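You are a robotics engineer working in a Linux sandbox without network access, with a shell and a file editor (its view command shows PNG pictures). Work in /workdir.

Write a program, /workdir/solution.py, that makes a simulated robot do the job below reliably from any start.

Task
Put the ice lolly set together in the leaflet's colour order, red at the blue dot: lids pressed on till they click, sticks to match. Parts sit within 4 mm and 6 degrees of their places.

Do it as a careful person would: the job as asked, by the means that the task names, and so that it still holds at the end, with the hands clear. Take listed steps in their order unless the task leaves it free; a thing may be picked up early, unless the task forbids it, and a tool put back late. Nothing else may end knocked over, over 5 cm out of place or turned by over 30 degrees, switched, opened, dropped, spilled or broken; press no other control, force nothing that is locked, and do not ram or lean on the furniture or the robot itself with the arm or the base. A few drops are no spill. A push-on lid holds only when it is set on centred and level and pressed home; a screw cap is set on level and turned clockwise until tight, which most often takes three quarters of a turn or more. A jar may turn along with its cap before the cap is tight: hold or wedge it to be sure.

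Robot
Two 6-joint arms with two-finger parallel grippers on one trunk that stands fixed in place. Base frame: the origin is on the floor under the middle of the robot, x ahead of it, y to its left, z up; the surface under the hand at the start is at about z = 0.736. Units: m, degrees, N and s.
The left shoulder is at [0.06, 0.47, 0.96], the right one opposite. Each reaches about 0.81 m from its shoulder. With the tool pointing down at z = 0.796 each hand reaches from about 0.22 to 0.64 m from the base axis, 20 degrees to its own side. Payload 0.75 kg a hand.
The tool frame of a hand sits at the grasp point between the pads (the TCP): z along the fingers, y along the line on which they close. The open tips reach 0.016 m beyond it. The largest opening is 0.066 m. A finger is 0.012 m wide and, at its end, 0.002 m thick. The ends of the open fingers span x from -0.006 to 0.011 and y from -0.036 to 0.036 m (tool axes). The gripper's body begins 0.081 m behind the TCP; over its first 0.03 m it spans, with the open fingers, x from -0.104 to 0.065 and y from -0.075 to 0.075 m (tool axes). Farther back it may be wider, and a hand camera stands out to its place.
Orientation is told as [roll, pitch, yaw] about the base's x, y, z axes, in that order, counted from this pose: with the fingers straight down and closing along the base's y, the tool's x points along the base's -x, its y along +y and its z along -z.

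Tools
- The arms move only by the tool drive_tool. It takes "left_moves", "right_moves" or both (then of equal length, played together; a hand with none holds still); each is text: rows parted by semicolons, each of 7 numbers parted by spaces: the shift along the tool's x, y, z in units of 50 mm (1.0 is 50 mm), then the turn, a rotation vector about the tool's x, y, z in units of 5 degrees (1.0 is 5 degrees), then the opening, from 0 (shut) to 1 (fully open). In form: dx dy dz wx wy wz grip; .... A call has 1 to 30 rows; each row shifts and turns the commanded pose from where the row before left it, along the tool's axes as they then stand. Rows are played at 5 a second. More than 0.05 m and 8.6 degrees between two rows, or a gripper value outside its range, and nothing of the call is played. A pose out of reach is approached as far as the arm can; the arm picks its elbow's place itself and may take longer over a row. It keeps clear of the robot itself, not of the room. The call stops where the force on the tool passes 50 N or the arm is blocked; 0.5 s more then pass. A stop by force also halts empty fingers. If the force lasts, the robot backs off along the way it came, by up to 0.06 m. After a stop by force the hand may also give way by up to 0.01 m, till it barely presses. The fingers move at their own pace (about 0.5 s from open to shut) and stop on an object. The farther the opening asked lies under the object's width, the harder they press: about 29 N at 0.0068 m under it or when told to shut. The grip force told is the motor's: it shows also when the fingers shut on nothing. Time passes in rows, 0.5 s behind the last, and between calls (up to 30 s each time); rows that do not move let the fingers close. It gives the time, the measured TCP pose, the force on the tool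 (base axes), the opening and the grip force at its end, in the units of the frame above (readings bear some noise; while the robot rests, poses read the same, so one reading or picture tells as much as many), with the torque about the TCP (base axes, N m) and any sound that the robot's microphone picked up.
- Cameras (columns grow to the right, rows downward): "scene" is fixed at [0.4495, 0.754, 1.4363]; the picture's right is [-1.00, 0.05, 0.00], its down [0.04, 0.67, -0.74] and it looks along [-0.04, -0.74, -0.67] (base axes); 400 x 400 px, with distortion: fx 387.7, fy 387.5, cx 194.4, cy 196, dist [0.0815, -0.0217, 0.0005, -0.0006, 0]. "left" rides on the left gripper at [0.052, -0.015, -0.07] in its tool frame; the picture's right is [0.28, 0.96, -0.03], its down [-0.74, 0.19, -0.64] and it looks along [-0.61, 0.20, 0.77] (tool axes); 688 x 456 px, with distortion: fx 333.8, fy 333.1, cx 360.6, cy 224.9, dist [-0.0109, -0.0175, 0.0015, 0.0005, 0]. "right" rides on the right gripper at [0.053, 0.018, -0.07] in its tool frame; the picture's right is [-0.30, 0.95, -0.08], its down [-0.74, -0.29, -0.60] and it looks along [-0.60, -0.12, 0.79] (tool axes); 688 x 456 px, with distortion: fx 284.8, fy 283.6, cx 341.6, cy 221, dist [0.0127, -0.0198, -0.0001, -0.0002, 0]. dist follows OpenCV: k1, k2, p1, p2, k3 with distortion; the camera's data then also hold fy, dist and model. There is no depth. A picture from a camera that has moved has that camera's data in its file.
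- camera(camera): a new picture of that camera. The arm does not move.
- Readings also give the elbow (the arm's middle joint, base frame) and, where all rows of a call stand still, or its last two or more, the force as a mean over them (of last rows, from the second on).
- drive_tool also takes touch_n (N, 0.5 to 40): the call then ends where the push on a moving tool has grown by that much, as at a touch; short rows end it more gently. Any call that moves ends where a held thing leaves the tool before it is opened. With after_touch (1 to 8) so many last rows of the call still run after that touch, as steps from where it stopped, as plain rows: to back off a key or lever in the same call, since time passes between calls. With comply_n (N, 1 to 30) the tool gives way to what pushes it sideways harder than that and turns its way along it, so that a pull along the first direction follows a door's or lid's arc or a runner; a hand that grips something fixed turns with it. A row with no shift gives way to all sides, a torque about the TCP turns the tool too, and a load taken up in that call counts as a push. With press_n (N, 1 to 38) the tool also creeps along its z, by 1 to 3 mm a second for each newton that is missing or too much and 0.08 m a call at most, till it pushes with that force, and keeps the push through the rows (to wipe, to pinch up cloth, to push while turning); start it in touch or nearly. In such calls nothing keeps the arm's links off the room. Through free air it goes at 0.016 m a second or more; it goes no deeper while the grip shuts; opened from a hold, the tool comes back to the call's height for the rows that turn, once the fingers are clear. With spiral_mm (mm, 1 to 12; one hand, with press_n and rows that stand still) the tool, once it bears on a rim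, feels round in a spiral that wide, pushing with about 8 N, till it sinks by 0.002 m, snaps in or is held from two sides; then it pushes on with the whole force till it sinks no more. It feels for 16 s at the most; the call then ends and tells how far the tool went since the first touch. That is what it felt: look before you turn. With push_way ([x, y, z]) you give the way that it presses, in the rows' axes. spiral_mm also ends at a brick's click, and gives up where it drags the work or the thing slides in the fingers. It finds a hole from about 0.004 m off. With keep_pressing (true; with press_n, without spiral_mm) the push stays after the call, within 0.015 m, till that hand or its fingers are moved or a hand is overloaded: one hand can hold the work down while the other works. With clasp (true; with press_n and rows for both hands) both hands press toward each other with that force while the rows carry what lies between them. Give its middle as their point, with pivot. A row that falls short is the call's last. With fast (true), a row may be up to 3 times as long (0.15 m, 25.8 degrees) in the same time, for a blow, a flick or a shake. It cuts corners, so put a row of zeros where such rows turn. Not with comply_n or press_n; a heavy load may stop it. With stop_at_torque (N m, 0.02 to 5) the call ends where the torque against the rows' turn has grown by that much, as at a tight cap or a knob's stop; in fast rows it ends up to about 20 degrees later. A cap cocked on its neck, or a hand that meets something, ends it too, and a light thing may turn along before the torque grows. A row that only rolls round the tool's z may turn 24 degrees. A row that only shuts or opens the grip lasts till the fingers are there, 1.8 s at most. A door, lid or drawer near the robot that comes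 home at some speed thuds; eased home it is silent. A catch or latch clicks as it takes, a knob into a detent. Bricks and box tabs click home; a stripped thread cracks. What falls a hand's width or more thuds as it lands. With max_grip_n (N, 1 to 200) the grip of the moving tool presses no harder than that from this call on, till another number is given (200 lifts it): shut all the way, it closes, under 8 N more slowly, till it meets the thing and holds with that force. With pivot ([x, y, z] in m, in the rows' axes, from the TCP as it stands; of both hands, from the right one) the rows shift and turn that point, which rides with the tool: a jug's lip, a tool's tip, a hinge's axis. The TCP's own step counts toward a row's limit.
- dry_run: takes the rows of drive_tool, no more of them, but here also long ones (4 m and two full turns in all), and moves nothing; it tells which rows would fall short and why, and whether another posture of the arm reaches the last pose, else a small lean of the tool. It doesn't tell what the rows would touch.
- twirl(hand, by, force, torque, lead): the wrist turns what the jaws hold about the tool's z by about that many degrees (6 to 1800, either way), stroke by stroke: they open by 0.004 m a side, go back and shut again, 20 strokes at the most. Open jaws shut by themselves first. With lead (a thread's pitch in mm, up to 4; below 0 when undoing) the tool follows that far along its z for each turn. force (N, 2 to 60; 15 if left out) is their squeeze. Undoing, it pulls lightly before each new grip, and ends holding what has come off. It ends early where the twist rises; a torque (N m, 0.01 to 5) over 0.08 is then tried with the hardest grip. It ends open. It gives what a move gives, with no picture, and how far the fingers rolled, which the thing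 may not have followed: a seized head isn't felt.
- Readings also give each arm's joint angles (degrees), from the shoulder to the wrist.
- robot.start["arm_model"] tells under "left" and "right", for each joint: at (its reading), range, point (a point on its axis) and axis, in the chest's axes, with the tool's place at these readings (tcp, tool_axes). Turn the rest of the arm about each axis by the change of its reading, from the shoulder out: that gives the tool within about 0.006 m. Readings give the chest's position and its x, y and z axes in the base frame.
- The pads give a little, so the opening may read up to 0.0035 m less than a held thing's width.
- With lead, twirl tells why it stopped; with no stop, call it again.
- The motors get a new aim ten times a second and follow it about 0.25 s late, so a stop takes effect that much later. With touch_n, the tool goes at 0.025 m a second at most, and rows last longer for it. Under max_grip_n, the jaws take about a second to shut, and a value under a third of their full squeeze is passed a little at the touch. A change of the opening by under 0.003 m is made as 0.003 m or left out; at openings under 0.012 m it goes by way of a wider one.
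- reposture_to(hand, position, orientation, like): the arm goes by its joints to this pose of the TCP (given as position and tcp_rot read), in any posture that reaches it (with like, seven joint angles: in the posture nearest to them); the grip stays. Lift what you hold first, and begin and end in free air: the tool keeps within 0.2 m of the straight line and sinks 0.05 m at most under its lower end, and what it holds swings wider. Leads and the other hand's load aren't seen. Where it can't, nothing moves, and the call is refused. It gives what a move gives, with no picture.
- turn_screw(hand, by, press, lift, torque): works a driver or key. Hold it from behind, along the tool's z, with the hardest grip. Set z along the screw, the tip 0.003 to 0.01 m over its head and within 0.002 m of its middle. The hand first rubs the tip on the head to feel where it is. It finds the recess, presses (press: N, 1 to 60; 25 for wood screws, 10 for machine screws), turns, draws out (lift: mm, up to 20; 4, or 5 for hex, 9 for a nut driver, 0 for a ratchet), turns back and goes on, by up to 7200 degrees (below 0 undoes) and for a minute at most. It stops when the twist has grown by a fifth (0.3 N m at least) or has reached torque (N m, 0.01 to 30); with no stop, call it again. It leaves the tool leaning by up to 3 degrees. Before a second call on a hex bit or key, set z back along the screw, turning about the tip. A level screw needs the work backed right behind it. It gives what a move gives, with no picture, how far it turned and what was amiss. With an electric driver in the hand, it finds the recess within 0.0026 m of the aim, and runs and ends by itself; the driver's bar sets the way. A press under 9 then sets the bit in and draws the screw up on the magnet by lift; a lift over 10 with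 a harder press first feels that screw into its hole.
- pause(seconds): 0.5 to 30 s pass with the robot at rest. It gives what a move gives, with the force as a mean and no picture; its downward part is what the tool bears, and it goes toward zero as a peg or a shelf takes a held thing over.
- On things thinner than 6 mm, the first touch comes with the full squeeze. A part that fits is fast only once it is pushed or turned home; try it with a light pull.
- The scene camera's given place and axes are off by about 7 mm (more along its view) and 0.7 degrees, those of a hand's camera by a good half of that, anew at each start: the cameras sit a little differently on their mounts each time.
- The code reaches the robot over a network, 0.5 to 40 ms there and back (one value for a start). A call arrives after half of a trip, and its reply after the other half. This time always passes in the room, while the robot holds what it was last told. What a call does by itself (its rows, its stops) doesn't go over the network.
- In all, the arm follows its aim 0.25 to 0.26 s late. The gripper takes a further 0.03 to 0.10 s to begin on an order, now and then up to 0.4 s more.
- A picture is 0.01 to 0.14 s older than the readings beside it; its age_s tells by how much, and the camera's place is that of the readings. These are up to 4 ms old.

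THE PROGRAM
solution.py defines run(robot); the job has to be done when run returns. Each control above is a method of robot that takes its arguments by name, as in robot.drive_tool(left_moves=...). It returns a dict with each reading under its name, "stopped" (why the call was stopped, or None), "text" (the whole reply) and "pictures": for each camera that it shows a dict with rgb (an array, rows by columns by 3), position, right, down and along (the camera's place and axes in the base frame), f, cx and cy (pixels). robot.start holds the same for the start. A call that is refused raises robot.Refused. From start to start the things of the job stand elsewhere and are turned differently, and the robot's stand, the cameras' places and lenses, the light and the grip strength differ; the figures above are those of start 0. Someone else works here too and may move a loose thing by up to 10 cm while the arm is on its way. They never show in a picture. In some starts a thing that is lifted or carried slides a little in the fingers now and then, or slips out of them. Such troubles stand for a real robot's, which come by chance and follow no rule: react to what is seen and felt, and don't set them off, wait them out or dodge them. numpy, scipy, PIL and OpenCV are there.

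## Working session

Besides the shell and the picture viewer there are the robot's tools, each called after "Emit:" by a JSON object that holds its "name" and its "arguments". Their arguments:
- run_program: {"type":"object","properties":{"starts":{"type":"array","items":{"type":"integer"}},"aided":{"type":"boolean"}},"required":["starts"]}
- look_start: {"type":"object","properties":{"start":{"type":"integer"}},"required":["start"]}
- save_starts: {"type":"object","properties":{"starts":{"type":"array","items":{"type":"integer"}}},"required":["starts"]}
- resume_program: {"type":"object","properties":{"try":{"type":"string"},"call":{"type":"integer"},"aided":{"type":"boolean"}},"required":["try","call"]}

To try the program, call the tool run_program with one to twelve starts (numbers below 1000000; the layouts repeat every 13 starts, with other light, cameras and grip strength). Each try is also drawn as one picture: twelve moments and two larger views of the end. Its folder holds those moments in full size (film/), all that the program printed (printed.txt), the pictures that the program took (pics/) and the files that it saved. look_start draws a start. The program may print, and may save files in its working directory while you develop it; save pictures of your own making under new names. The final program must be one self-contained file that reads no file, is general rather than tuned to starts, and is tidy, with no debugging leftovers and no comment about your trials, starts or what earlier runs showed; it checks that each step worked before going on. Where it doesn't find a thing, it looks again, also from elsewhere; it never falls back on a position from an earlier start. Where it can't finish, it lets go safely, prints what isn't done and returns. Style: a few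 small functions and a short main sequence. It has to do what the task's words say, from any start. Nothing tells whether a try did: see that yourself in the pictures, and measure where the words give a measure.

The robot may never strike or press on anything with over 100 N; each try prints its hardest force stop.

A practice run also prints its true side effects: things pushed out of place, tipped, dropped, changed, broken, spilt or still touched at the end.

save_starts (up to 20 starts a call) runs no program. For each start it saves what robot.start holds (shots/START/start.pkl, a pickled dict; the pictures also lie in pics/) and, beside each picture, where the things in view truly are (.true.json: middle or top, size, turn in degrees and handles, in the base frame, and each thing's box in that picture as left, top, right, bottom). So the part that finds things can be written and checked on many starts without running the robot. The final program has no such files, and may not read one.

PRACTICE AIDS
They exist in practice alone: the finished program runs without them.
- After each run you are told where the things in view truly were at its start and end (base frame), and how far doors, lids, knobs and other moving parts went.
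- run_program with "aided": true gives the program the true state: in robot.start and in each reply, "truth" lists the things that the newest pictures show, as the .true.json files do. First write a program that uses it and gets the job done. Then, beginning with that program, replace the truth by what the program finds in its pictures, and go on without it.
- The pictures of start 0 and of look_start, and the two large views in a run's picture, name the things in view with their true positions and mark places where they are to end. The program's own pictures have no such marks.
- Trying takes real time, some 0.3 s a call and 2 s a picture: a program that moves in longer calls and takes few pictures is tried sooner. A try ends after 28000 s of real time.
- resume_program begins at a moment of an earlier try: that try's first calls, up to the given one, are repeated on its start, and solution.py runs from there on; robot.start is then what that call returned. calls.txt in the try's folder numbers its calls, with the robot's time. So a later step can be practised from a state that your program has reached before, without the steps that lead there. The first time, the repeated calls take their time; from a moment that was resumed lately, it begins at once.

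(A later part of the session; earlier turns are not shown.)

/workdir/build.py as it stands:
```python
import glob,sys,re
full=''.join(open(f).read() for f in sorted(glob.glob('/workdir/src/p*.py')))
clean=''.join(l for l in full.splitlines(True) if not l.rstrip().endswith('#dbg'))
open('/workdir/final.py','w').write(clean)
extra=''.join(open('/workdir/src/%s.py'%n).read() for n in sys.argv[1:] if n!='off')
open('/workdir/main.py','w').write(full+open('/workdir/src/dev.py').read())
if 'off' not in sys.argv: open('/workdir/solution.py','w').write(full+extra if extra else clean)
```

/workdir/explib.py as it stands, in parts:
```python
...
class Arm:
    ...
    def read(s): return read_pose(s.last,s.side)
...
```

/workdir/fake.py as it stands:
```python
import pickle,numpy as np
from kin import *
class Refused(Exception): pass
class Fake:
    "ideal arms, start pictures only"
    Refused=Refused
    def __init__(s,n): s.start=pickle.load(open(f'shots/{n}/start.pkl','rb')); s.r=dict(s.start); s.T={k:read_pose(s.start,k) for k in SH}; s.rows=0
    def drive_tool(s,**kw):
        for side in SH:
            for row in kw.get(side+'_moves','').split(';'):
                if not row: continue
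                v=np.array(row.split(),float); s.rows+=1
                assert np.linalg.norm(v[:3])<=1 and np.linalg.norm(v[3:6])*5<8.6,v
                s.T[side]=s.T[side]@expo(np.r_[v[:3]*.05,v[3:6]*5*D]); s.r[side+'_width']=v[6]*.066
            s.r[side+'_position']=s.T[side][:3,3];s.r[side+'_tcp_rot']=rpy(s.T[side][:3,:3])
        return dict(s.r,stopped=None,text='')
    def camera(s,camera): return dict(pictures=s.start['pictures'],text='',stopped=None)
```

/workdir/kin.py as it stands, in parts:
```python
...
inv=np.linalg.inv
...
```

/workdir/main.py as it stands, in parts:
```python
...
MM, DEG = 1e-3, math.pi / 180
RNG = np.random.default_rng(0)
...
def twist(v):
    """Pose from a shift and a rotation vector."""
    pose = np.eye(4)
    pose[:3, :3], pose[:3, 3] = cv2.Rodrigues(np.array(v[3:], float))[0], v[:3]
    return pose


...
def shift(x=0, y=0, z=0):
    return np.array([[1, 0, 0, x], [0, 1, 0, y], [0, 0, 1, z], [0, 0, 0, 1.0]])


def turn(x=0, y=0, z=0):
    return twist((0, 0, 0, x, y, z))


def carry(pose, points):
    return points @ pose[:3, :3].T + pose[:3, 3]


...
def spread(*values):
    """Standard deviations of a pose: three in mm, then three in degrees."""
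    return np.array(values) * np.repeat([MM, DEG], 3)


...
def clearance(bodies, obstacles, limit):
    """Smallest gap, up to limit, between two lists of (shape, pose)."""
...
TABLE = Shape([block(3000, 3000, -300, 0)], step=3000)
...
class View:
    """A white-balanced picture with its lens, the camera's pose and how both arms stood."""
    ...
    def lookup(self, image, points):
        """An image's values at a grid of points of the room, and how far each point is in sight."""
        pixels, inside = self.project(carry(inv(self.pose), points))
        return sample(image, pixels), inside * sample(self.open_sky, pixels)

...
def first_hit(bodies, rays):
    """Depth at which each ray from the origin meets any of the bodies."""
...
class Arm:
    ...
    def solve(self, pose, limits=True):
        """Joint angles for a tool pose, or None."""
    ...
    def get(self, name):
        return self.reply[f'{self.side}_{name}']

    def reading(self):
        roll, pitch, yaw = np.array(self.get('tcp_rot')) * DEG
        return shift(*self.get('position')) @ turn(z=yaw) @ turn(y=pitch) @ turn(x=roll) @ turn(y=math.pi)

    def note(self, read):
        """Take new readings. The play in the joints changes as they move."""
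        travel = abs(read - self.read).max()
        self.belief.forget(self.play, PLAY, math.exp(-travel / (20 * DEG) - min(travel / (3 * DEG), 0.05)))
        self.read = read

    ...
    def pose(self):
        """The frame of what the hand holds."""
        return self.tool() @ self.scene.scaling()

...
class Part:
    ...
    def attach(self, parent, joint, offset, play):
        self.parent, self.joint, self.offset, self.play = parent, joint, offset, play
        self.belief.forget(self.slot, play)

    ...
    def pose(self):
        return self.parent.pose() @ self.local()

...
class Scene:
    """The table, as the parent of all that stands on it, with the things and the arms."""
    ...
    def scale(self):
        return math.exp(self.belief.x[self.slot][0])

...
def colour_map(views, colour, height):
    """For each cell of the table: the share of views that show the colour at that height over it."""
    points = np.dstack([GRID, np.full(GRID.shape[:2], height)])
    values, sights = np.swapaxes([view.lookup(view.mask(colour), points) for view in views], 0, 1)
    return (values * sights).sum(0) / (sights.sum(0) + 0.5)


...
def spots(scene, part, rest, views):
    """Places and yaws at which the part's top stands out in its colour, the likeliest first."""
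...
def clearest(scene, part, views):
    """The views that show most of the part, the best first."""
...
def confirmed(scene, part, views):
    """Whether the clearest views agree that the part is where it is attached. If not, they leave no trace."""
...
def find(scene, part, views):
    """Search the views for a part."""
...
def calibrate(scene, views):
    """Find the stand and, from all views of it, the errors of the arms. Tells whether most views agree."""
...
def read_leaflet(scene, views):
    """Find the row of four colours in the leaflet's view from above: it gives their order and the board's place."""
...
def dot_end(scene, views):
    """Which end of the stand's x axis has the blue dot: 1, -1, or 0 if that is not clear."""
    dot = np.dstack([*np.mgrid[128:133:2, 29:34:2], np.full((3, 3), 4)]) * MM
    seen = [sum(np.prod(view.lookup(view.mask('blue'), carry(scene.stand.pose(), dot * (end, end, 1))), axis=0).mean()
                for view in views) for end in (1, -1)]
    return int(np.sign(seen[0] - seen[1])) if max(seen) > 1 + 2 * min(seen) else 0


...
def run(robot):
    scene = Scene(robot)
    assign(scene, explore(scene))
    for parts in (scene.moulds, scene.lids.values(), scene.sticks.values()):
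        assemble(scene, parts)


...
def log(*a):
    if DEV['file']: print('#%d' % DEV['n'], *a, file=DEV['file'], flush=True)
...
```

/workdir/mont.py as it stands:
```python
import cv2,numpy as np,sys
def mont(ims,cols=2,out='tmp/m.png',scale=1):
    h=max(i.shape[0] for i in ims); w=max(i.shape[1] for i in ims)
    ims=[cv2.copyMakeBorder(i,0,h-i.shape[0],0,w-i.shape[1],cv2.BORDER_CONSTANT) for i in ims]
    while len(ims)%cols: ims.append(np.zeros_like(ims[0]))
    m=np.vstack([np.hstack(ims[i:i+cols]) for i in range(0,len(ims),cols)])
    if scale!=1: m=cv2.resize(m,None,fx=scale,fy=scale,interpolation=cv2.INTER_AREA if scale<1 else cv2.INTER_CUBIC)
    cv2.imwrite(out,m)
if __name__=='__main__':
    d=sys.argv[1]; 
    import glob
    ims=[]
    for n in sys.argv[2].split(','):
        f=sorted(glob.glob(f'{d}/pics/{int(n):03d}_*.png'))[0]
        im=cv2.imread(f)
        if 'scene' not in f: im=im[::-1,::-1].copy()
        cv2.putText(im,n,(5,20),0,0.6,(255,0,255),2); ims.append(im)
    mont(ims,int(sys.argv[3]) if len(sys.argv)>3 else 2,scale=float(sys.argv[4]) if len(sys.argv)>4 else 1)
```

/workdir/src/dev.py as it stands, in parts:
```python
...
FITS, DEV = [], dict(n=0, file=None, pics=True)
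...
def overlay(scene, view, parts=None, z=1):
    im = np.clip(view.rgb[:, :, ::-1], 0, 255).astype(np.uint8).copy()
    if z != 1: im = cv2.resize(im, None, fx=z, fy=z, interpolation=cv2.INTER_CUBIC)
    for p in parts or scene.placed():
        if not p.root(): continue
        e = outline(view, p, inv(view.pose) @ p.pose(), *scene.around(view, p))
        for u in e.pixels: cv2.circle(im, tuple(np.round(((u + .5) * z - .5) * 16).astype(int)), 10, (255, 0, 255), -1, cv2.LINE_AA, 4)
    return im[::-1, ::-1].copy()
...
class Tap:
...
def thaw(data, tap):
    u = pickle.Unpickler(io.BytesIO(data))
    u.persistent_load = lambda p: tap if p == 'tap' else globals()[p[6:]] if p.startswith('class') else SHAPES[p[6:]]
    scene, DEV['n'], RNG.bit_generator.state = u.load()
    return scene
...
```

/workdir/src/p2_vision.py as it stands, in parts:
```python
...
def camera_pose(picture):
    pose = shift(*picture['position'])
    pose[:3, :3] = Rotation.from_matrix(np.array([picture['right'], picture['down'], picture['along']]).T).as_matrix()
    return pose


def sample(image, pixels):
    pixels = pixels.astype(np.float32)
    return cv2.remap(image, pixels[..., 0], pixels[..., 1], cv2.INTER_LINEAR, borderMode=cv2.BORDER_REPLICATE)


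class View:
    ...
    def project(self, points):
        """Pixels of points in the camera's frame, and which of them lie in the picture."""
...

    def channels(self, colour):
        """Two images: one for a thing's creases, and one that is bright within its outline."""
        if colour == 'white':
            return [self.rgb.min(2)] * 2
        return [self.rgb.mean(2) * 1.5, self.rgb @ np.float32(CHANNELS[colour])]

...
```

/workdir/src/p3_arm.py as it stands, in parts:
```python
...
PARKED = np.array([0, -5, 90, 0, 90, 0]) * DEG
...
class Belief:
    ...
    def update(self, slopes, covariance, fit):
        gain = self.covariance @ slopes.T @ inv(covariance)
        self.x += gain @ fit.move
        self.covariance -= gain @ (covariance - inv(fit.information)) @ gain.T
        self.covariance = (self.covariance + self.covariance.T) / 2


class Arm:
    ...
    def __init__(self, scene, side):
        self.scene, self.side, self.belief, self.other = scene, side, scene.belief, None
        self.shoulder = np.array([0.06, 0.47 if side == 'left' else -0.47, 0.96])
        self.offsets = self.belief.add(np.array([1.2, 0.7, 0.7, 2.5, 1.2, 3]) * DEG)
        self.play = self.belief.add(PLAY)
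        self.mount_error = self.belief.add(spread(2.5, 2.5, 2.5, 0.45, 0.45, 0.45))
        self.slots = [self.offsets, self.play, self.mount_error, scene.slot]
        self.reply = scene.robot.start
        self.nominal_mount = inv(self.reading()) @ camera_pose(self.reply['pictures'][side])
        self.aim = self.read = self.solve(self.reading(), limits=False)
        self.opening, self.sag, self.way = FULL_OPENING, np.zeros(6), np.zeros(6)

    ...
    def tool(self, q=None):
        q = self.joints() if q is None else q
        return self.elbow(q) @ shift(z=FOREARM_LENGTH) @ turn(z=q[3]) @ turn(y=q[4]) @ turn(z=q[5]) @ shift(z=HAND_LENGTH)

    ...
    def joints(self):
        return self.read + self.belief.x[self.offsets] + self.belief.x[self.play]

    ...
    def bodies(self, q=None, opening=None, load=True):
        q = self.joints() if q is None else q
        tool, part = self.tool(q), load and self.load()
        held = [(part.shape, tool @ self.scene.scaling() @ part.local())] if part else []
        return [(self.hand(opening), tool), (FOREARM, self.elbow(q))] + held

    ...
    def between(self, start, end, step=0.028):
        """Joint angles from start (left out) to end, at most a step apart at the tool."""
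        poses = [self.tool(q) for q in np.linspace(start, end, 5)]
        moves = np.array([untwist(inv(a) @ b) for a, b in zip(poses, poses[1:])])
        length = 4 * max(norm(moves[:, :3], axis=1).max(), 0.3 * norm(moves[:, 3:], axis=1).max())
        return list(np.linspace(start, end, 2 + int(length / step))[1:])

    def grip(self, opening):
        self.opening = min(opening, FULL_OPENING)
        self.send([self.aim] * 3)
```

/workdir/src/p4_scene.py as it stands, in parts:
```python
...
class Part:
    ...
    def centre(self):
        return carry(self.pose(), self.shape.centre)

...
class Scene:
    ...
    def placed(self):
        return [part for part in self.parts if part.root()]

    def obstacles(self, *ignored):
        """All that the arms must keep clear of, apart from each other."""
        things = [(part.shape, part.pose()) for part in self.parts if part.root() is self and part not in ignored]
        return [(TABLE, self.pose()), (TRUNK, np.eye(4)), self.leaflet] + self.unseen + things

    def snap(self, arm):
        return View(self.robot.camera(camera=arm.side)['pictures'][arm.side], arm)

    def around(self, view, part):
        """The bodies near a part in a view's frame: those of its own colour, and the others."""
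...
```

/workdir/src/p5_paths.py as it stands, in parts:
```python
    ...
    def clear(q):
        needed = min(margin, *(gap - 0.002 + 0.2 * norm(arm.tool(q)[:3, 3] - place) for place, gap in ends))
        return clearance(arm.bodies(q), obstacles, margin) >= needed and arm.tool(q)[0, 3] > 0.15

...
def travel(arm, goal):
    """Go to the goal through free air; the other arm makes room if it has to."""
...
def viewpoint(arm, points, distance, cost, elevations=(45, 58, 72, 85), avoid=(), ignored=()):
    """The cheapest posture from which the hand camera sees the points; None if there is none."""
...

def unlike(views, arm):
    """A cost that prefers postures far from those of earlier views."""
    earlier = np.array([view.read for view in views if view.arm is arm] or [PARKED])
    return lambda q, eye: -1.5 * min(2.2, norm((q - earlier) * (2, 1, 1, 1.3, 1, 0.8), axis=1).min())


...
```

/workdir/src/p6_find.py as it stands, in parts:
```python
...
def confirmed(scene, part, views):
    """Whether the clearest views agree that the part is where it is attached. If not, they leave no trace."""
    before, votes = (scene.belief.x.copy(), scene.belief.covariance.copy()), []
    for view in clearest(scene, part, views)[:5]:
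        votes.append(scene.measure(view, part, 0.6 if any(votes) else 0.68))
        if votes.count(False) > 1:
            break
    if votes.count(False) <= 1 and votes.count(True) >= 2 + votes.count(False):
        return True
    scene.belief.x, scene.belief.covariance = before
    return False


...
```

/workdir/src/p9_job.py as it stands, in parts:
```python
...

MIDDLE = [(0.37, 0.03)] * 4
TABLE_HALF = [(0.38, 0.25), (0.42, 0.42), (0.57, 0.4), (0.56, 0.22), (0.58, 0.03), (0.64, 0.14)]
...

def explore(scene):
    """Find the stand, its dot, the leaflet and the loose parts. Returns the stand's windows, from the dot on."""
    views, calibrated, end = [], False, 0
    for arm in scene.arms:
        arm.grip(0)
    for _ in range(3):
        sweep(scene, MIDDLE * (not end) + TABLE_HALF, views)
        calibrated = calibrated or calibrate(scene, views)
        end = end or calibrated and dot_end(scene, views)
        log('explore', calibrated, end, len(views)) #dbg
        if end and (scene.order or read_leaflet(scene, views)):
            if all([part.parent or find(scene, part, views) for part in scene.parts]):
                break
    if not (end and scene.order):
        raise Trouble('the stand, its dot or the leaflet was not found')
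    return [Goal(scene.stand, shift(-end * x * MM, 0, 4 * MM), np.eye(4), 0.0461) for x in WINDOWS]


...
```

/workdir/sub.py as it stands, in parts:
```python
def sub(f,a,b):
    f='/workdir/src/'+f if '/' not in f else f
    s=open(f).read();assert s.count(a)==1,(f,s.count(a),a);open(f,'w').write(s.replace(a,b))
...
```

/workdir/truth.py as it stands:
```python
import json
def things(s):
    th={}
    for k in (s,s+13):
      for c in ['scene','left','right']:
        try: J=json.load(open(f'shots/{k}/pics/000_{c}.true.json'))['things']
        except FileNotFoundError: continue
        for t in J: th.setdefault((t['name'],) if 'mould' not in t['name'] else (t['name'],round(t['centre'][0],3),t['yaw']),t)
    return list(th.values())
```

```bash
cd /workdir; ls runs/007_start0; cat runs/007_start0/log.txt | cut -c1-200 | head -50; tail -18 runs/007_start0/calls.txt | tr '\n' ' '
```

```text
calls.txt
ck0082.pkl
film
film.png
log.pkl
log.txt
o0085.jpg
o0087.jpg
o0094.jpg
pics
printed.txt
solution.py
#52 explore True 1 20
#82 explore True 1 32
#82 CHECKPOINT cpu 25
#82 MOVE white mould ls+12 white stand
#85   pic 85 l mould:0.86/1/162
#87   pic 87 l mould:0.78/0/156
#88    settle [ 0.00 -0.00  0.00 -0.00 -0.00  0.66]
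#89    settle [ 0.00 -0.24  0.23 -0.00 -0.00  0.00]
#90    settle [ 0.00 -0.33  0.27  0.00  0.00 -0.00]
#91    settle [ 0.00  0.00  0.00  0.00  0.00 -0.00]
#91  at grasp [-0.68 -0.80 -0.79  0.05 -0.23  0.63]
#92  width 0.0255 0.02686125216601377
#94   pic 94 l mould:0.65/0/123
#94  in hand [-0.47  0.08  0.08 -0.47 -1.45 -0.08]
#95 Traceback (most recent call last):
  File "solution.py", line 1345, in run
    try: _run(tap)
         ~~~~^^^^^
  File "solution.py", line 1274, in run
    assemble(scene, parts)
    ~~~~~~~~^^^^^^^^^^^^^^
  File "solution.py", line 1267, in assemble
    fit_part(scene, part)
    ~~~~~~~~^^^^^^^^^^^^^
  File "solution.py", line 1254, in fit_part
    place(scene, part, plan_move(scene, part, [held])[1])
    ~~~~~^^^^^^^^^^^^^^^^^^^^^^^^^^^^^^^^^^^^^^^^^^^^^^^^
  File "solution.py", line 1187, in place
    travel(arm, arm.solve(tool_over(part, goal, goal.depth * scene.scale() + 0.02), limits=False))
    ~~~~~~^^^^^^^^^^^^^^^^^^^^^^^^^^^^^^^^^^^^^^^^^^^^^^^^^^^^^^^^^^^^^^^^^^^^^^^^^^^^^^^^^^^^^^^^
  File "solution.py", line 724, in travel
    raise Trouble(f'the {arm.side} arm has no free way')
<run_path>.Trouble: the left arm has no free way

78 238.1 s camera 79 241.3 s drive_tool 80 241.3 s camera 81 246.1 s drive_tool 82 246.1 s camera 83 254.9 s drive_tool 84 256.2 s drive_tool 85 256.2 s camera 86 257.6 s drive_tool 87 257.6 s camera 88 259.2 s drive_tool 89 259.9 s drive_tool 90 260.6 s drive_tool 91 261.3 s drive_tool 92 262.6 s drive_tool 93 264.3 s drive_tool 94 264.3 s camera 95 268.5 s drive_tool 
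```

```bash
cd /workdir && cat > off.py <<'EOF'
import sys,pickle,time,importlib,os,glob
os.system('python3 /workdir/build.py off')
import main as S
from main import *
from mont import mont
from truth import things
class Stub:
    def __init__(s,start): s.start=start
def getlog(path):
    path=path if '/' in path else 'runs/'+path
    L=pickle.load(open(path+'/log.pkl','rb'));files=sorted(glob.glob(path+'/pics/*.png'));cams=[r for n,k,r in L['log'] if n=='camera']
    for r,f in zip(cams,files[len(files)-len(cams):]):
        for p in r['pictures'].values(): p['file']=f
    return L
def pic(p):
    return p if p['rgb'] is not None else dict(p,rgb=cv2.imread(p['file'])[:,:,::-1])
def load(path,upto=None):
    L=getlog(path);scene=Scene(Stub(L['start']));views=[]
    for i,(n,k,r) in enumerate(L['log'][:upto]):
        if n=='drive_tool':
            for a in scene.arms: a.reply=r;a.note(a.solve(a.reading(),limits=False))
        if n=='camera':
            a=scene.arms[k['camera']=='right'];views.append(View(pic(r['pictures'][a.side]),a));views[-1].truth=r.get('truth');views[-1].n=i+1
    return scene,views
def yaw(p): T=p.pose();return math.degrees(math.atan2(T[1,0],T[0,0]))
def truthify(scene,n):
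    th=things(n%13);s=scene.scale();m=iter(scene.moulds);z0=[t for t in th if t['name']=='lolly stand'][0]['foot_top_z'][0]
    for t in th:
        k=t['name'].split()[-1];c=t['name'].split()[0]
        p={'holder':scene.holder,'lid':scene.lids.get(c),'stick':scene.sticks.get(c)}.get(k) if k!='mould' else next(m,None)
        if p: p.attach(scene,shift(*np.array(t['centre'][:2])/s,.008*(k=='stick')),turn(z=t['yaw']*DEG),spread(3,3,.5,2,2,2) if k=='stick' else spread(3,3,.3,.1,.1,1.5))
EOF
cat > t11.py <<'EOF'
from off import *
L=getlog('007_start0');scene=Scene(Stub(L['start']));C={a.side:a.reading() for a in scene.arms}
for i,(n,k,r) in enumerate(L['log']):
    if n!='drive_tool': continue
    for a in scene.arms:
        a.reply=r
        if a.side+'_moves' not in k: continue
        Q=[]
        for row in k[a.side+'_moves'].split(';'):
            C[a.side]=C[a.side]@twist(np.array(row.split(),float)[:6]*spread(50,50,50,5,5,5));Q.append(a.solve(C[a.side],False)/DEG)
        q=a.solve(a.reading(),False)
        if i>86: print(i+1,a.side,len(Q),q/DEG,Q[-1]-q/DEG)
print(np.array(Q)[::2]);print(r['text'])
EOF
python3 t11.py; ls runs/007_start0/pics | head -8; ls runs/007_start0/pics | tail -3
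```

```text
88 left 5 [-10.93  23.12 108.79   5.63  35.59  -4.03] [ 0.41  0.34 -0.57  0.68 -0.21 -0.21]
89 left 1 [-10.95  23.25 108.65   5.71  35.48  -3.82] [ 0.43  0.21 -0.43  0.61 -0.10  0.51]
90 left 1 [-10.83  23.26 108.76   5.16  35.22  -2.79] [ 0.31 -1.34  0.26  1.16  0.17 -0.53]
91 left 1 [-10.86  22.84 108.98   5.16  35.22  -2.81] [ 0.34 -1.12  0.26  1.16  0.17 -0.50]
92 left 3 [-10.86  22.81 109.02   5.30  35.19  -2.83] [ 0.34 -1.10  0.21  1.02  0.19 -0.48]
93 left 6 [-10.64  18.22 107.17   4.24  42.00  -1.53] [ 0.13 -1.24 -0.63  1.15  0.30 -0.71]
95 right 18 [-0.86 -5.77 90.95  0.44 89.01  0.63] [ 0.64 -0.77 -0.04 -0.73  0.45  0.50]
[[ 44.35  42.03  46.28 -26.65  84.81  51.22]
 [ 39.11  36.31  51.53 -23.55  85.36  45.33]
 [ 33.86  30.60  56.78 -20.45  85.91  39.44]
 [ 28.62  24.88  62.03 -17.35  86.45  33.54]
 [ 23.38  19.17  67.28 -14.25  87.00  27.65]
 [ 18.14  13.46  72.53 -11.15  87.55  21.76]
 [ 12.89   7.74  77.78  -8.05  88.09  15.86]
 [  7.65   2.03  83.03  -4.95  88.64   9.97]
 [  2.41  -3.69  88.28  -1.85  89.19   4.07]]
t: 268.5
left_position: [0.493, 0.3987, 0.858]
left_tcp_rot: [3.2, -12.6, -12.3]
left_force: [0.4, 0.3, -3.7]
left_ft_torque: [0.02, -0.13, -0.03]
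left_width: 0.0255
left_finger_force: 28.8
left_joint angles: [10.7, 18.2, 0.0, 107.2, -4.3, 42.0, 1.5]
left_elbow: [0.2081, 0.4422, 1.226]
right_position: [0.4082, -0.4737, 1.091]
right_tcp_rot: [0.5, -5.8, -1.5]
right_force: [4.5, 0.3, 0.9]
right_ft_torque: [-0.05, -0.13, 0.01]
right_width: 0.0
right_finger_force: 21.6
right_joint angles: [-0.9, -5.8, 0.0, 91.0, 0.4, 89.1, 0.6]
right_elbow: [0.0892, -0.4701, 1.2639]
right joints allow a turn about the tool's z of: [170.0, -170.0]
chest position: [-0.0, 0.0, 0.96]
chest axes: [[1.0, 0.0, 0.0], [0.0, 1.0, 0.0], [0.0, 0.0, 1.0]]
000_left.json
000_left.png
000_right.json
000_right.png
000_scene.json
000_scene.png
006_left.json
006_left.png
112_left.png
120_left.json
120_left.png
```

```bash
cd /workdir && cat >> off.py <<'EOF'
class End(BaseException): pass
class Replay:
    class Refused(Exception): pass
    def __init__(s,path):
        s.L=getlog(path);s.start=s.L['start'];s.stop=1e9
        t=open('runs/'+path+'/log.txt').readline();s.base=int(t.split()[0][1:]) if 'CHECKPOINT' in t else 0
    def __getattr__(s,name):
        def call(**kw):
            i=DEV['n']-s.base
            if i>=len(s.L['log']) or DEV['n']>=s.stop or s.L['log'][i][0]!=name or set(kw)!=set(s.L['log'][i][1]) or kw.get('camera')!=s.L['log'][i][1].get('camera'): raise End(DEV['n'])
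            r=s.L['log'][i][2]
            return dict(r,pictures={c:pic(p) for c,p in r['pictures'].items()})
        return call
def replay(path,ck=None,stop=1e9,quiet=False):
    "returns (scene, {function name: its locals}) where the replay ended"
    R=Replay(path);R.stop=stop;tap=Tap(R);DEV.update(n=0,pics=False,file=None if quiet else sys.stdout)
    keep=S.Scene,S.assign,S.explore
    if ck:
        scene=thaw(open('runs/%s/ck%04d.pkl'%(path,ck),'rb').read(),tap);S.Scene=lambda r:scene;S.assign=S.explore=lambda *a:None
    try: S.run(tap)
    except BaseException as e:
        print('ENDED',repr(e));tb=e.__traceback__;F={}
        while tb: F[tb.tb_frame.f_code.co_name]=dict(tb.tb_frame.f_locals);tb=tb.tb_next
        return F['run']['scene'],F
    finally: S.Scene,S.assign,S.explore=keep
def ckpt(path,ck): return thaw(open('runs/%s/ck%04d.pkl'%(path,ck),'rb').read(),None)
EOF
cat > t12.py <<'EOF'
from off import *
scene,F=replay('007_start0',82,quiet=True)
arm,goal=F['travel']['arm'],F['travel']['goal']
print(arm.joints()/DEG,goal/DEG,arm.tool(goal)[:3,3])
obs=scene.obstacles()+arm.other.bodies()
for q0 in (arm.joints(),goal):
  for d in (0,1,2,4,6,10):
    q=q0-np.eye(6)[1]*d*DEG
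    print(d,[(i,round(clearance(arm.bodies(q),[o],.03)*1000)) for i,o in enumerate(obs) if clearance(arm.bodies(q),[o],.03)<.03])
EOF
python3 t12.py
```

```text
ENDED Trouble('the left arm has no free way')
[ -9.28  17.81 107.22   0.71  43.08  -4.21] [-55.97  47.60  49.07  -4.31  70.65  21.04] [ 0.39 -0.04  0.89]
0 [(5, -7)]
1 [(5, -5)]
2 [(5, -7)]
4 [(5, -12)]
6 [(5, -5)]
10 [(5, 21)]
0 [(3, 19)]
1 [(3, 28)]
2 []
4 []
6 []
10 []
```

```bash
cd /workdir && cat > t12.py <<'EOF'
from off import *
scene=ckpt('007_start0',82)
for p in scene.parts: print(p,p.centre()*1000,round(yaw(p)),p.pose()[2,2].round(2))
EOF
python3 t12.py
cat > t4.py <<'EOF'
from off import *
for path in sys.argv[1:]:
    path,_,upto=path.partition(':')
    scene,views=load(path,int(upto) if upto else None);t=time.time();FITS.clear();n=int(path.split('start')[-1]);th=things(n%13)
    ok=calibrate(scene,views);st=[x for x in th if x['name']=='lolly stand'][0]
    print(path,len(views),ok,'scale %.3f'%(scene.scale()),read_leaflet(scene,views),''.join(c[0] for c in scene.order),
      'dot',dot_end(scene,views)*round(math.cos((yaw(scene.stand)-st['yaw'])*DEG)),end=' | ')
    for p in scene.parts[1:]:
        FITS.clear();ok=find(scene,p,views)
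        if ok:
            c=p.centre();x=min([x for x in th if p.kind in x['name'].split()[-1]],key=lambda x:norm(c-x['centre']))
            e=norm((c-x['centre'])[:2])*1000;a=abs((yaw(p)-x['yaw']+90)%180-90)
            print('%.0f/%.0f'%(e,a) if e<9 and a<8 and(p.kind in('mould','holder') or x['name'].startswith(p.colour)) and not x.get('used') else f'WRONG({p} {c} {[f[2] and round(f[2].quality,2) for f in FITS[-5:]]})',end=' ');x['used']=1
        else: print(f'MISSING({p})',np.array(sorted([f[2].quality for f in FITS if f[2]])[-4:]),end=' ')
    print('%.0fs'%(time.time()-t),[x['centre'] for x in th if not x.get('used') and x['name'] not in('lolly stand','leaflet')])
    pickle.dump((scene,views),open('tmp/scene%s.pkl'%n,'wb'))
EOF
python3 t4.py 007_start0:52
```

```text
white stand [359.67  68.87 764.12] 104 1.06
wood holder [543.21  83.24 758.98] 89 1.06
white mould [492.16 400.87 784.29] -5 1.06
white mould [392.66 358.21 784.27] -8 1.06
white mould [574.01 261.25 784.17] 148 1.06
white mould [492.48 401.33 784.28] -4 1.06
red lid [ 503.87 -210.36  748.15] 46 1.06
yellow lid [300.66 -84.16 748.20] 12 1.06
green lid [ 374.86 -219.15  748.14] 171 1.06
blue lid [555.18 -83.35 748.30] 3 1.06
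red stick [546.65 162.62 803.60] 90 1.06
yellow stick [544.88  56.87 803.43] 90 1.06
green stick [544.34   4.68 802.49] 90 1.06
blue stick [545.58 109.44 803.61] 90 1.06
007_start0 20 True scale 1.059 True rygb dot -1 | 2/0 4/0 3/1 2/0 MISSING(white mould) [0.89 0.90 0.91 0.99] 1/0 1/0 1/0 1/0 2/1 1/1 1/1 1/1 17s [[0.481, 0.313, 0.782]]
```

```bash
cd /workdir && cat > t12.py <<'EOF'
from off import *
scene,views=pickle.load(open('tmp/scene0.pkl','rb'))
p=scene.moulds[3]
print([(s*scene.scale()*1000//1,round(y/DEG)) for s,y in spots(scene,p,np.eye(4),views)][::3])
m=colour_map(views,'white',scene.pose()[2,3]+.084*scene.scale())
p.attach(scene,shift(*np.array([.479,.312])/scene.scale()),turn(z=172*DEG),spread(5,5,.2,.1,.1,7))
vs=clearest(scene,p,views);FITS.clear();print(confirmed(scene,p,views),[(f[0].n,f[2] and round(f[2].quality,2)) for f in FITS])
mont([cv2.cvtColor(cv2.resize(np.uint8(m*255),None,fx=1.4,fy=1.4),cv2.COLOR_GRAY2BGR)]+[overlay(scene,v,scene.moulds) for v in vs[:3]])
EOF
python3 t12.py
```

```text
[(array([847.00, 357.00]), 90), (array([480.00, 309.00]), 165), (array([440.00, 267.00]), 135), (array([665.00, 647.00]), 90), (array([500.00, 365.00]), 90), (array([725.00, 432.00]), 75)]
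False [(35, np.float64(0.83)), (22, np.float64(0.87)), (44, np.float64(0.43))]
```

View /workdir/tmp/m.png

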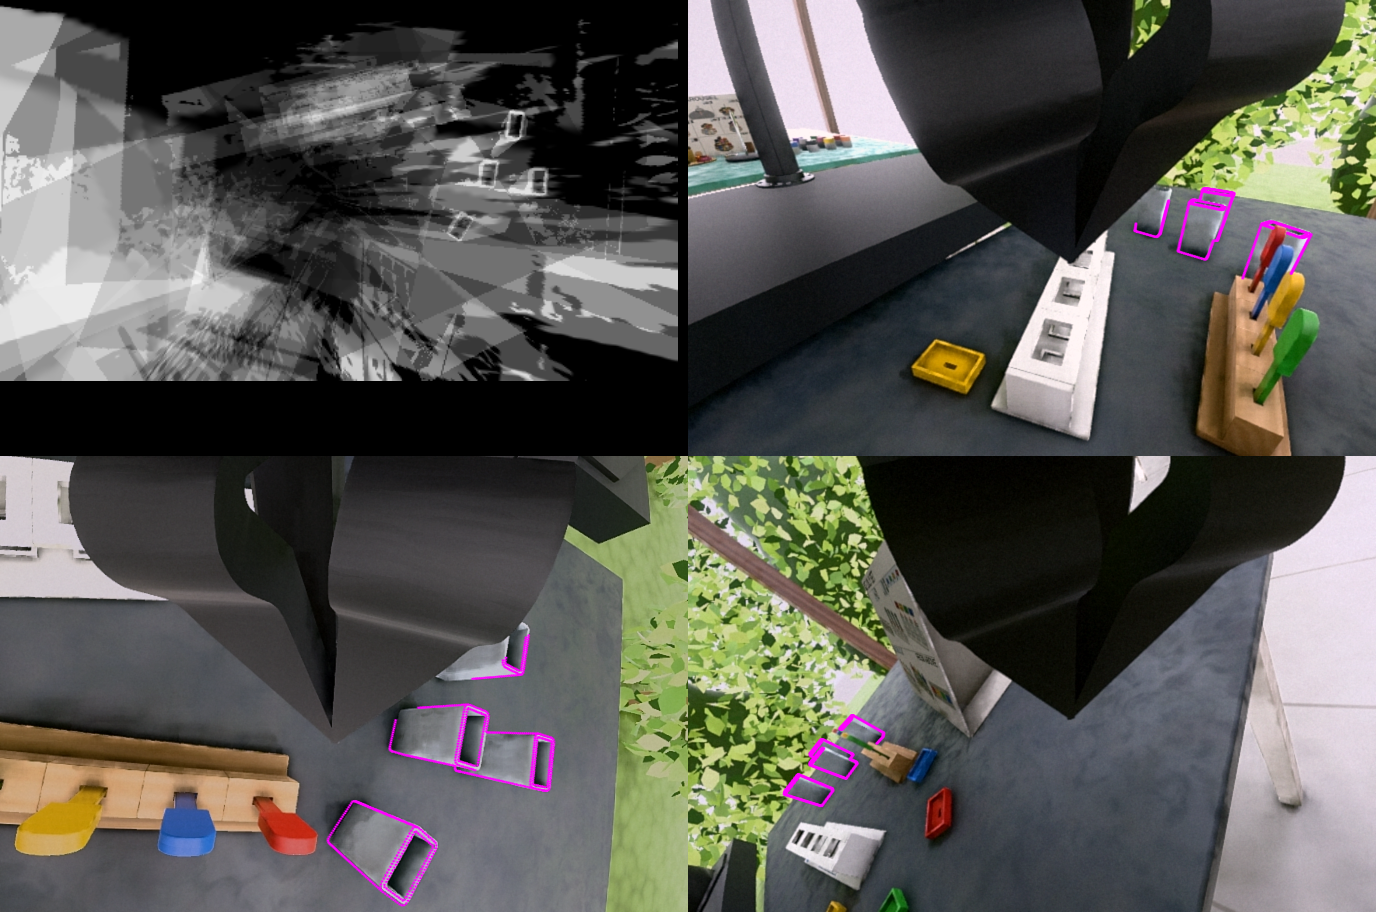

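```bash
cd /workdir && cat > t12.py <<'EOF'
from off import *
scene,views=pickle.load(open('tmp/scene0.pkl','rb'))
p=scene.moulds[3]
p.attach(scene,shift(*np.array([.479,.312])/scene.scale()),turn(z=172*DEG),spread(5,5,.2,.1,.1,7))
mont([overlay(scene,v,scene.moulds) for v in views[4:10]],3,scale=.6)
points= carry(p.pose(), p.shape.points[::len(p.shape.points) // 40])
for view in views[4:10]:
        rays = carry(inv(view.pose), points)
        print(view.lookup(view.open_sky, points[None])[1][0].mean(),[round((first_hit([b], rays) < 0.97).mean(),1).item() for b in sum(scene.around(view, p), [])])
EOF
python3 t12.py
```

```text
0.0 [0.0, 0.0, 0.0, 0.0, 0.0, 1.0, 0.0, 0.0, 0.0, 0.0, 0.0, 0.0, 0.0, 0.0, 0.0, 0.0, 0.0]
0.07317073 [0.0, 0.0, 0.0, 0.0, 0.0, 0.0, 0.0, 0.0, 0.0, 0.0, 0.0, 0.0, 0.0, 0.0, 0.0, 0.0, 0.0]
0.0 [0.0, 0.1, 0.0, 0.0, 0.0, 1.0, 0.0, 0.0, 0.0, 0.0, 0.0, 0.0, 0.0, 0.0, 0.0, 0.0, 0.0]
0.67599267 [0.0, 0.0, 0.0, 0.0, 0.0, 0.0, 0.0, 0.0, 0.0, 0.0, 0.0, 0.0, 0.0, 0.0, 0.0, 0.0, 0.0]
0.0 [0.0, 0.0, 0.0, 0.0, 0.0, 1.0, 0.0, 0.0, 0.0, 0.0, 0.0, 0.0, 0.0, 0.0, 0.0, 0.0, 0.0]
0.0 [0.0, 0.0, 0.0, 0.0, 0.0, 1.0, 0.0, 0.0, 0.0, 0.0, 0.0, 0.0, 0.0, 0.0, 0.0, 0.0, 0.0]
```

View /workdir/tmp/m.png

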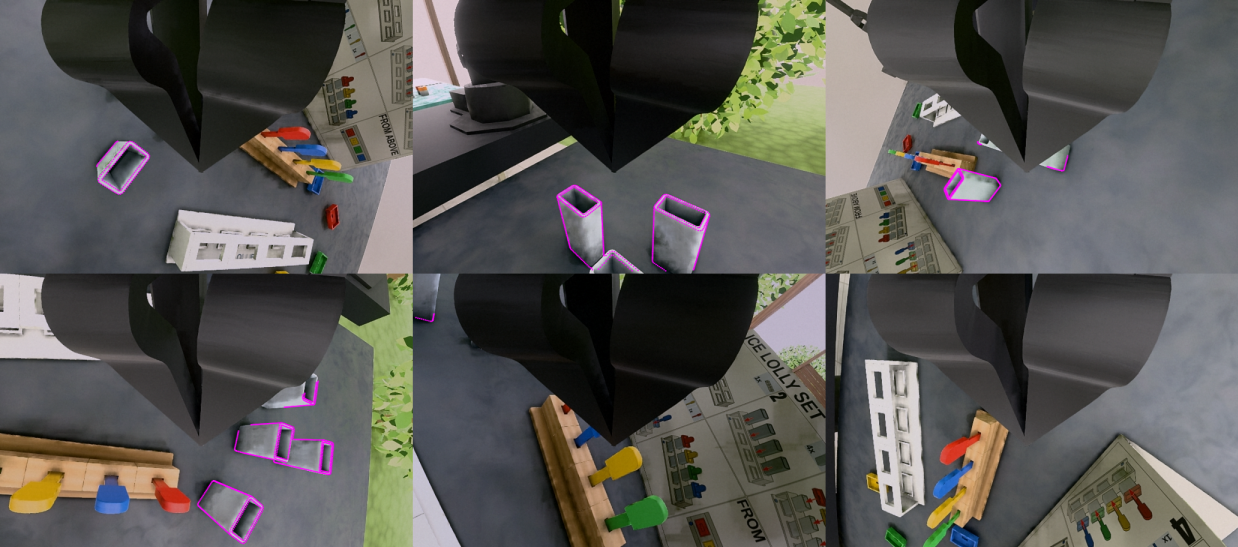

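```bash
cd /workdir && python3 - <<'EOF'
from sub import *
between('p5_paths.py','def unlike(',None,'''def next_view(arm, places, views):
    """A posture, unlike the earlier ones, that shows the places which have been seen least."""
    lens, mount = View(arm.first_picture, arm), arm.mount()
    earlier = np.array([view.read for view in views if view.arm is arm] or [PARKED])
    need = 0.45 ** sum((view.sight(view.pose, places) for view in views), np.zeros(len(places)))
    nearby = norm(places[:, None] - places, axis=2) < 0.11

    def cost(q, eye):
        novelty = min(2.2, norm((q - earlier) * (2, 1, 1, 1.3, 1, 0.8), axis=1).min())
        return -novelty - 12 * lens.sight(arm.tool(q) @ mount, places) @ need / need.sum()

    target = places[np.argmax(nearby @ need * RNG.uniform(0.7, 1, len(places)))]
    return viewpoint(arm, target[None], 0.3, cost, avoid=arm.other.bodies(PARKED))


def survey(arm, places, count, views):
    """Take so many pictures of these places, staying above all that may stand there unseen."""
    arm.scene.unseen = [(TABLE, shift(z=0.87))]
    for _ in range(count):
        with contextlib.suppress(Trouble):
            travel(arm.other, PARKED)
            travel(arm, next_view(arm, places, views))
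            views.append(arm.scene.snap(arm))
    arm.scene.unseen = []
''')
sub('p3_arm.py','''        self.reply = scene.robot.start
        self.nominal_mount = inv(self.reading()) @ camera_pose(self.reply['pictures'][side])''','''        self.reply, self.first_picture = scene.robot.start, scene.robot.start['pictures'][side]
        self.nominal_mount = inv(self.reading()) @ camera_pose(self.first_picture)''')
sub('p2_vision.py','''    def channels(self''','''    def sight(self, pose, points):
        """How well, from 0 to 1, this camera sees points of the room from a pose."""
        rays = carry(inv(pose), points)
        pixels, inside = self.project(rays)
        return inside * sample(self.open_sky, pixels[None])[0] * np.minimum(1, (0.38 / norm(rays, axis=1)) ** 3)

    def channels(self''')
sub('p6_find.py','''    if votes.count(False) <= 1 and votes.count(True) >= 2 + votes.count(False):''','''    twins = [other for other in scene.placed() if other.kind == part.kind and norm(other.centre() - part.centre()) < 0.015]
    if votes.count(False) <= 1 and votes.count(True) >= 2 + votes.count(False) and len(twins) == 1:''')
between('p9_job.py','MIDDLE =','def explore','''PLACES = np.mgrid[0.26:0.75:0.04, -0.46:0.57:0.04, 0.78:0.79].reshape(3, -1).T
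MIDDLE = PLACES[(abs(PLACES[:, :2] - (0.38, 0.02)) < (0.1, 0.17)).all(1)]


def sweep(scene, views):
    """Let each arm picture the middle of the table and its own half."""
    for arm in scene.arms:
        fresh = []
        survey(arm, MIDDLE, 4, fresh)
        views += fresh
        survey(arm, PLACES[PLACES[:, 1] * np.sign(arm.shoulder[1]) > -0.05], 7, views)


''')
sub('p9_job.py','sweep(scene, MIDDLE * (not end) + TABLE_HALF, views)','sweep(scene, views)')
EOF
cat > t12.py <<'EOF'
from off import *
import fake
scene=Scene(fake.Fake(0));views=[];t=time.time()
for a in scene.arms:a.grip(0)
sweep(scene,views);print(time.time()-t,len(views))
c=sum(v.sight(v.pose,PLACES) for v in views).reshape(13,-1)
for r in c: print(''.join('%d'%min(9,x) for x in r))
for v in views: print(v.pose[:3,3],v.pose[2,2].round(2),np.int32(v.read/DEG))
EOF
python3 t12.py
```

```text
5.352103233337402 22
14333444431223344444221332
25334556788667898765333332
35435588999999987764434442
34445679999999987765434443
44456679999999988864354443
44365678999878977654333332
44445457664445654333433332
44434544455443323333323333
44544344445544322444422332
45554444444554322334433422
44555444455655322233322333
34444444444344333223322232
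23333333343233333422221221
[0.17 0.02 0.98] -0.42 [-77  22  84  26  68 -69]
[0.22 0.02 1.03] -0.98 [-86  26  89  55  74  87]
[0.55 0.16 0.99] -0.45 [-29  40  53 -28  86 154]
[ 0.17 -0.02  1.00] -0.41 [-78  28  71  25  72 -68]
[0.38 0.67 1.00] -0.42 [ 32   8 102 -23  80 135]
[0.47 0.11 1.03] -0.98 [-48  21  98  63  26 116]
[0.35 0.66 1.03] -0.95 [ 45  24  91 -33 103  -2]
[0.65 0.21 1.03] -0.95 [ -12   51   42  -49   73 -101]
[0.22 0.38 1.03] -0.62 [-12 -33 138  -8  57 -18]
[0.55 0.52 1.03] -0.63 [ 4 35 55 -6 80 41]
[0.33 0.35 1.08] -0.95 [-27   7  95   7  98  26]
[0.17 0.06 0.98] -0.42 [ 80  44  46 -28  89  64]
[ 0.47 -0.06  1.08] -0.79 [  47   39   40    4   96 -149]
[0.22 0.02 1.04] -0.98 [ 87  29  82 -53  68 -91]
[ 0.28 -0.12  0.98] -0.57 [ 46  11 106  32  38   2]
[ 0.54 -0.28  1.03] -0.98 [ 36  26  88 -56  59 -95]
[ 0.47 -0.20  1.04] -0.98 [ 47  17 102 -60  49 -95]
[ 0.23 -0.54  1.03] -0.95 [-43  -2 129  27  93  -3]
[ 0.62 -0.26  1.07] -0.99 [ 15  27  74  26  51 136]
[ 0.37 -0.63  1.00] -0.43 [ -29    2  110   24   81 -152]
[ 0.24 -0.07  1.09] -0.97 [  71   -2  107   -9   52 -163]
[ 0.45 -0.06  0.98] -0.47 [ 44  38  58 -18  61  61]
```

```bash
cd /workdir && cat > t12.py <<'EOF'
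from off import *
scene,views=pickle.load(open('tmp/scene0.pkl','rb'))
v=[v for v in views if v.n==35][0]
def ray(u,w): 
    p=np.array([687-u,455-w]);return v.pose[:3,:3]@np.r_[(p-v.middle)/v.focal,1]
print(v.pose[:3,3])
for name,(u,w) in dict(pole=(97,180),edge=(0,300),edge2=(260,178),foot=(0,400),foot2=(300,205)).items():
    r=ray(u,w);print(name,[v.pose[:3,3]+r*(z-v.pose[2,3])/r[2] for z in (.736,.8,.83,.86)])
EOF
python3 t12.py
```

```text
[ 0.47 -0.21  0.98]
pole [array([-0.67,  0.14,  0.74]), array([-0.38,  0.05,  0.80]), array([-0.24,  0.01,  0.83]), array([-0.10, -0.03,  0.86])]
edge [array([-0.08, -0.19,  0.74]), array([ 0.06, -0.19,  0.80]), array([ 0.13, -0.20,  0.83]), array([ 0.20, -0.20,  0.86])]
edge2 [array([-0.26,  0.44,  0.74]), array([-0.07,  0.27,  0.80]), array([0.02, 0.19, 0.83]), array([0.11, 0.11, 0.86])]
foot [array([ 0.12, -0.23,  0.74]), array([ 0.21, -0.22,  0.80]), array([ 0.25, -0.22,  0.83]), array([ 0.29, -0.22,  0.86])]
foot2 [array([0.02, 0.31, 0.74]), array([0.14, 0.17, 0.80]), array([0.19, 0.11, 0.83]), array([0.25, 0.05, 0.86])]
```

```bash
cd /workdir && python3 build.py dev go
```

```text
(no output)
```

Emit:
{"name": "run_program", "arguments": {"starts": [0], "aided": true}}

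```text
start 0: the program ran to its end; ended at 454 s after 177 calls; force stops 0; side effects: wj lolly mould is still touched; picture: runs/008_start0/film.png
truly, at the start (base frame, m): lolly stand middle [0.361, 0.069, 0.763], turned -76.0 degrees; lolly mould middle [0.496, 0.402, 0.782], turned -5.0 degrees; red lolly stick middle [0.548, 0.163, 0.802], turned -91.0 degrees; lolly mould middle [0.576, 0.262, 0.782], turned 148.0 degrees; yellow lolly stick middle [0.546, 0.057, 0.802], turned -91.0 degrees; lolly mould middle [0.395, 0.359, 0.782], turned -9.0 degrees; green lolly stick middle [0.545, 0.004, 0.802], turned -91.0 degrees; lolly mould middle [0.481, 0.313, 0.782], turned 172.0 degrees; blue lolly stick middle [0.547, 0.11, 0.802], turned -91.0 degrees; red drip lid middle [0.505, -0.21, 0.745], turned 46.0 degrees; yellow drip lid middle [0.301, -0.084, 0.745], turned -168.0 degrees; green drip lid middle [0.376, -0.219, 0.745], turned -9.0 degrees; blue drip lid middle [0.556, -0.083, 0.745], turned 3.0 degrees; stick holder middle [0.545, 0.083, 0.757], turned -91.0 degrees
truly, at the end (base frame, m): lolly stand middle [0.361, 0.069, 0.763], turned -76.0 degrees; lolly mould middle [0.496, 0.402, 0.782], turned -5.0 degrees; red lolly stick middle [0.548, 0.163, 0.802], turned -91.0 degrees; lolly mould middle [0.383, -0.032, 0.836], turned 104.0 degrees; yellow lolly stick middle [0.546, 0.057, 0.802], turned -91.0 degrees; lolly mould middle [0.395, 0.359, 0.782], turned -9.0 degrees; green lolly stick middle [0.545, 0.004, 0.802], turned -91.0 degrees; lolly mould middle [0.481, 0.313, 0.782], turned 172.0 degrees; blue lolly stick middle [0.547, 0.11, 0.802], turned -91.0 degrees; red drip lid middle [0.505, -0.21,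 0.745], turned 46.0 degrees; yellow drip lid middle [0.301, -0.084, 0.745], turned -168.0 degrees; blue drip lid middle [0.556, -0.083, 0.745], turned 3.0 degrees; stick holder middle [0.545, 0.083, 0.757], turned -91.0 degrees; leaflet middle [0.774, 0.005, 0.872], turned -105.0 degrees
CRASH ^^^^^^^^^^^^^^^^^^^^^^^^^^^^^^^^^^^^^^^^^^^^^^^^^^^
  File "solution.py", line 763, in settle
    raise Trouble(f'the {arm.side} arm does not settle')
<run_path>.Trouble: the left arm does not settle
```

```bash
cd /workdir; grep -v settle runs/008_start0/log.txt | cut -c1-160 | head -90
```

```text
#58 explore True 1 22
#119 explore True 1 44
#119 CHECKPOINT cpu 50
#119 MOVE white mould ls+12 white stand
#122   pic 122 l mould:0.84/7/245
#124   pic 124 l mould:0.79/2/253
#125  at grasp [-0.17 -0.03  0.99  0.16  0.22 -0.26]
#126  width 0.0255 0.026835487755979298
#128   pic 128 l mould:0.60/1/161
#128  in hand [-0.50 -0.31  2.31  0.42  0.61  0.61]
#130  observer at 0.26, cos -0.06
#132   pic 131 l stand:0.91/8/87 mould:0.61/11/103
#132   pic 132 r stand:0.84/4/498 mould:0.67/3/148
#132  misfit [-0.43  3.13 13.96 -0.47 -0.63 -0.33]
#140   pic 139 l stand:0.89/2/90 mould:0.60/4/98
#140   pic 140 r stand:0.84/0/462 mould:0.39/5/118 mould:0.82/0/73
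#140  misfit [-7.32 -2.20  2.83 -2.25  4.23 -0.37]
#151   pic 150 l stand:0.92/2/101 mould:0.60/22/90 mould:0.60/0/89
#151   pic 151 r stand:0.85/0/456 mould:0.88/11/92
#151  misfit [-3.54 -0.82 -0.06 -1.09  4.63 -0.57]
#177 Traceback (most recent call last):
  File "solution.py", line 1363, in run
    try: _run(tap)
         ~~~~^^^^^
  File "solution.py", line 1292, in run
    assemble(scene, parts)
    ~~~~~~~~^^^^^^^^^^^^^^
  File "solution.py", line 1285, in assemble
    fit_part(scene, part)
    ~~~~~~~~^^^^^^^^^^^^^
  File "solution.py", line 1272, in fit_part
    place(scene, part, plan_move(scene, part, [held])[1])
    ~~~~~^^^^^^^^^^^^^^^^^^^^^^^^^^^^^^^^^^^^^^^^^^^^^^^^
  File "solution.py", line 1205, in place
    enter(scene, eyes, part, goal)
    ~~~~~^^^^^^^^^^^^^^^^^^^^^^^^^
  File "solution.py", line 1174, in enter
    line_up(scene, eyes, part, goal, RNG.standard_normal(2) * 0.15 * MM * min(attempt, 3))
    ~~~~~~~^^^^^^^^^^^^^^^^^^^^^^^^^^^^^^^^^^^^^^^^^^^^^^^^^^^^^^^^^^^^^^^^^^^^^^^^^^^^^^^
  File "solution.py", line 1164, in line_up
       ~~~~~~^^^^^^^^^^^^^^^^^^^^^^^^^^^^^^^^^^^^^^^^^^^^^^^^^^^^^^^^^^^^^^^^^^
```

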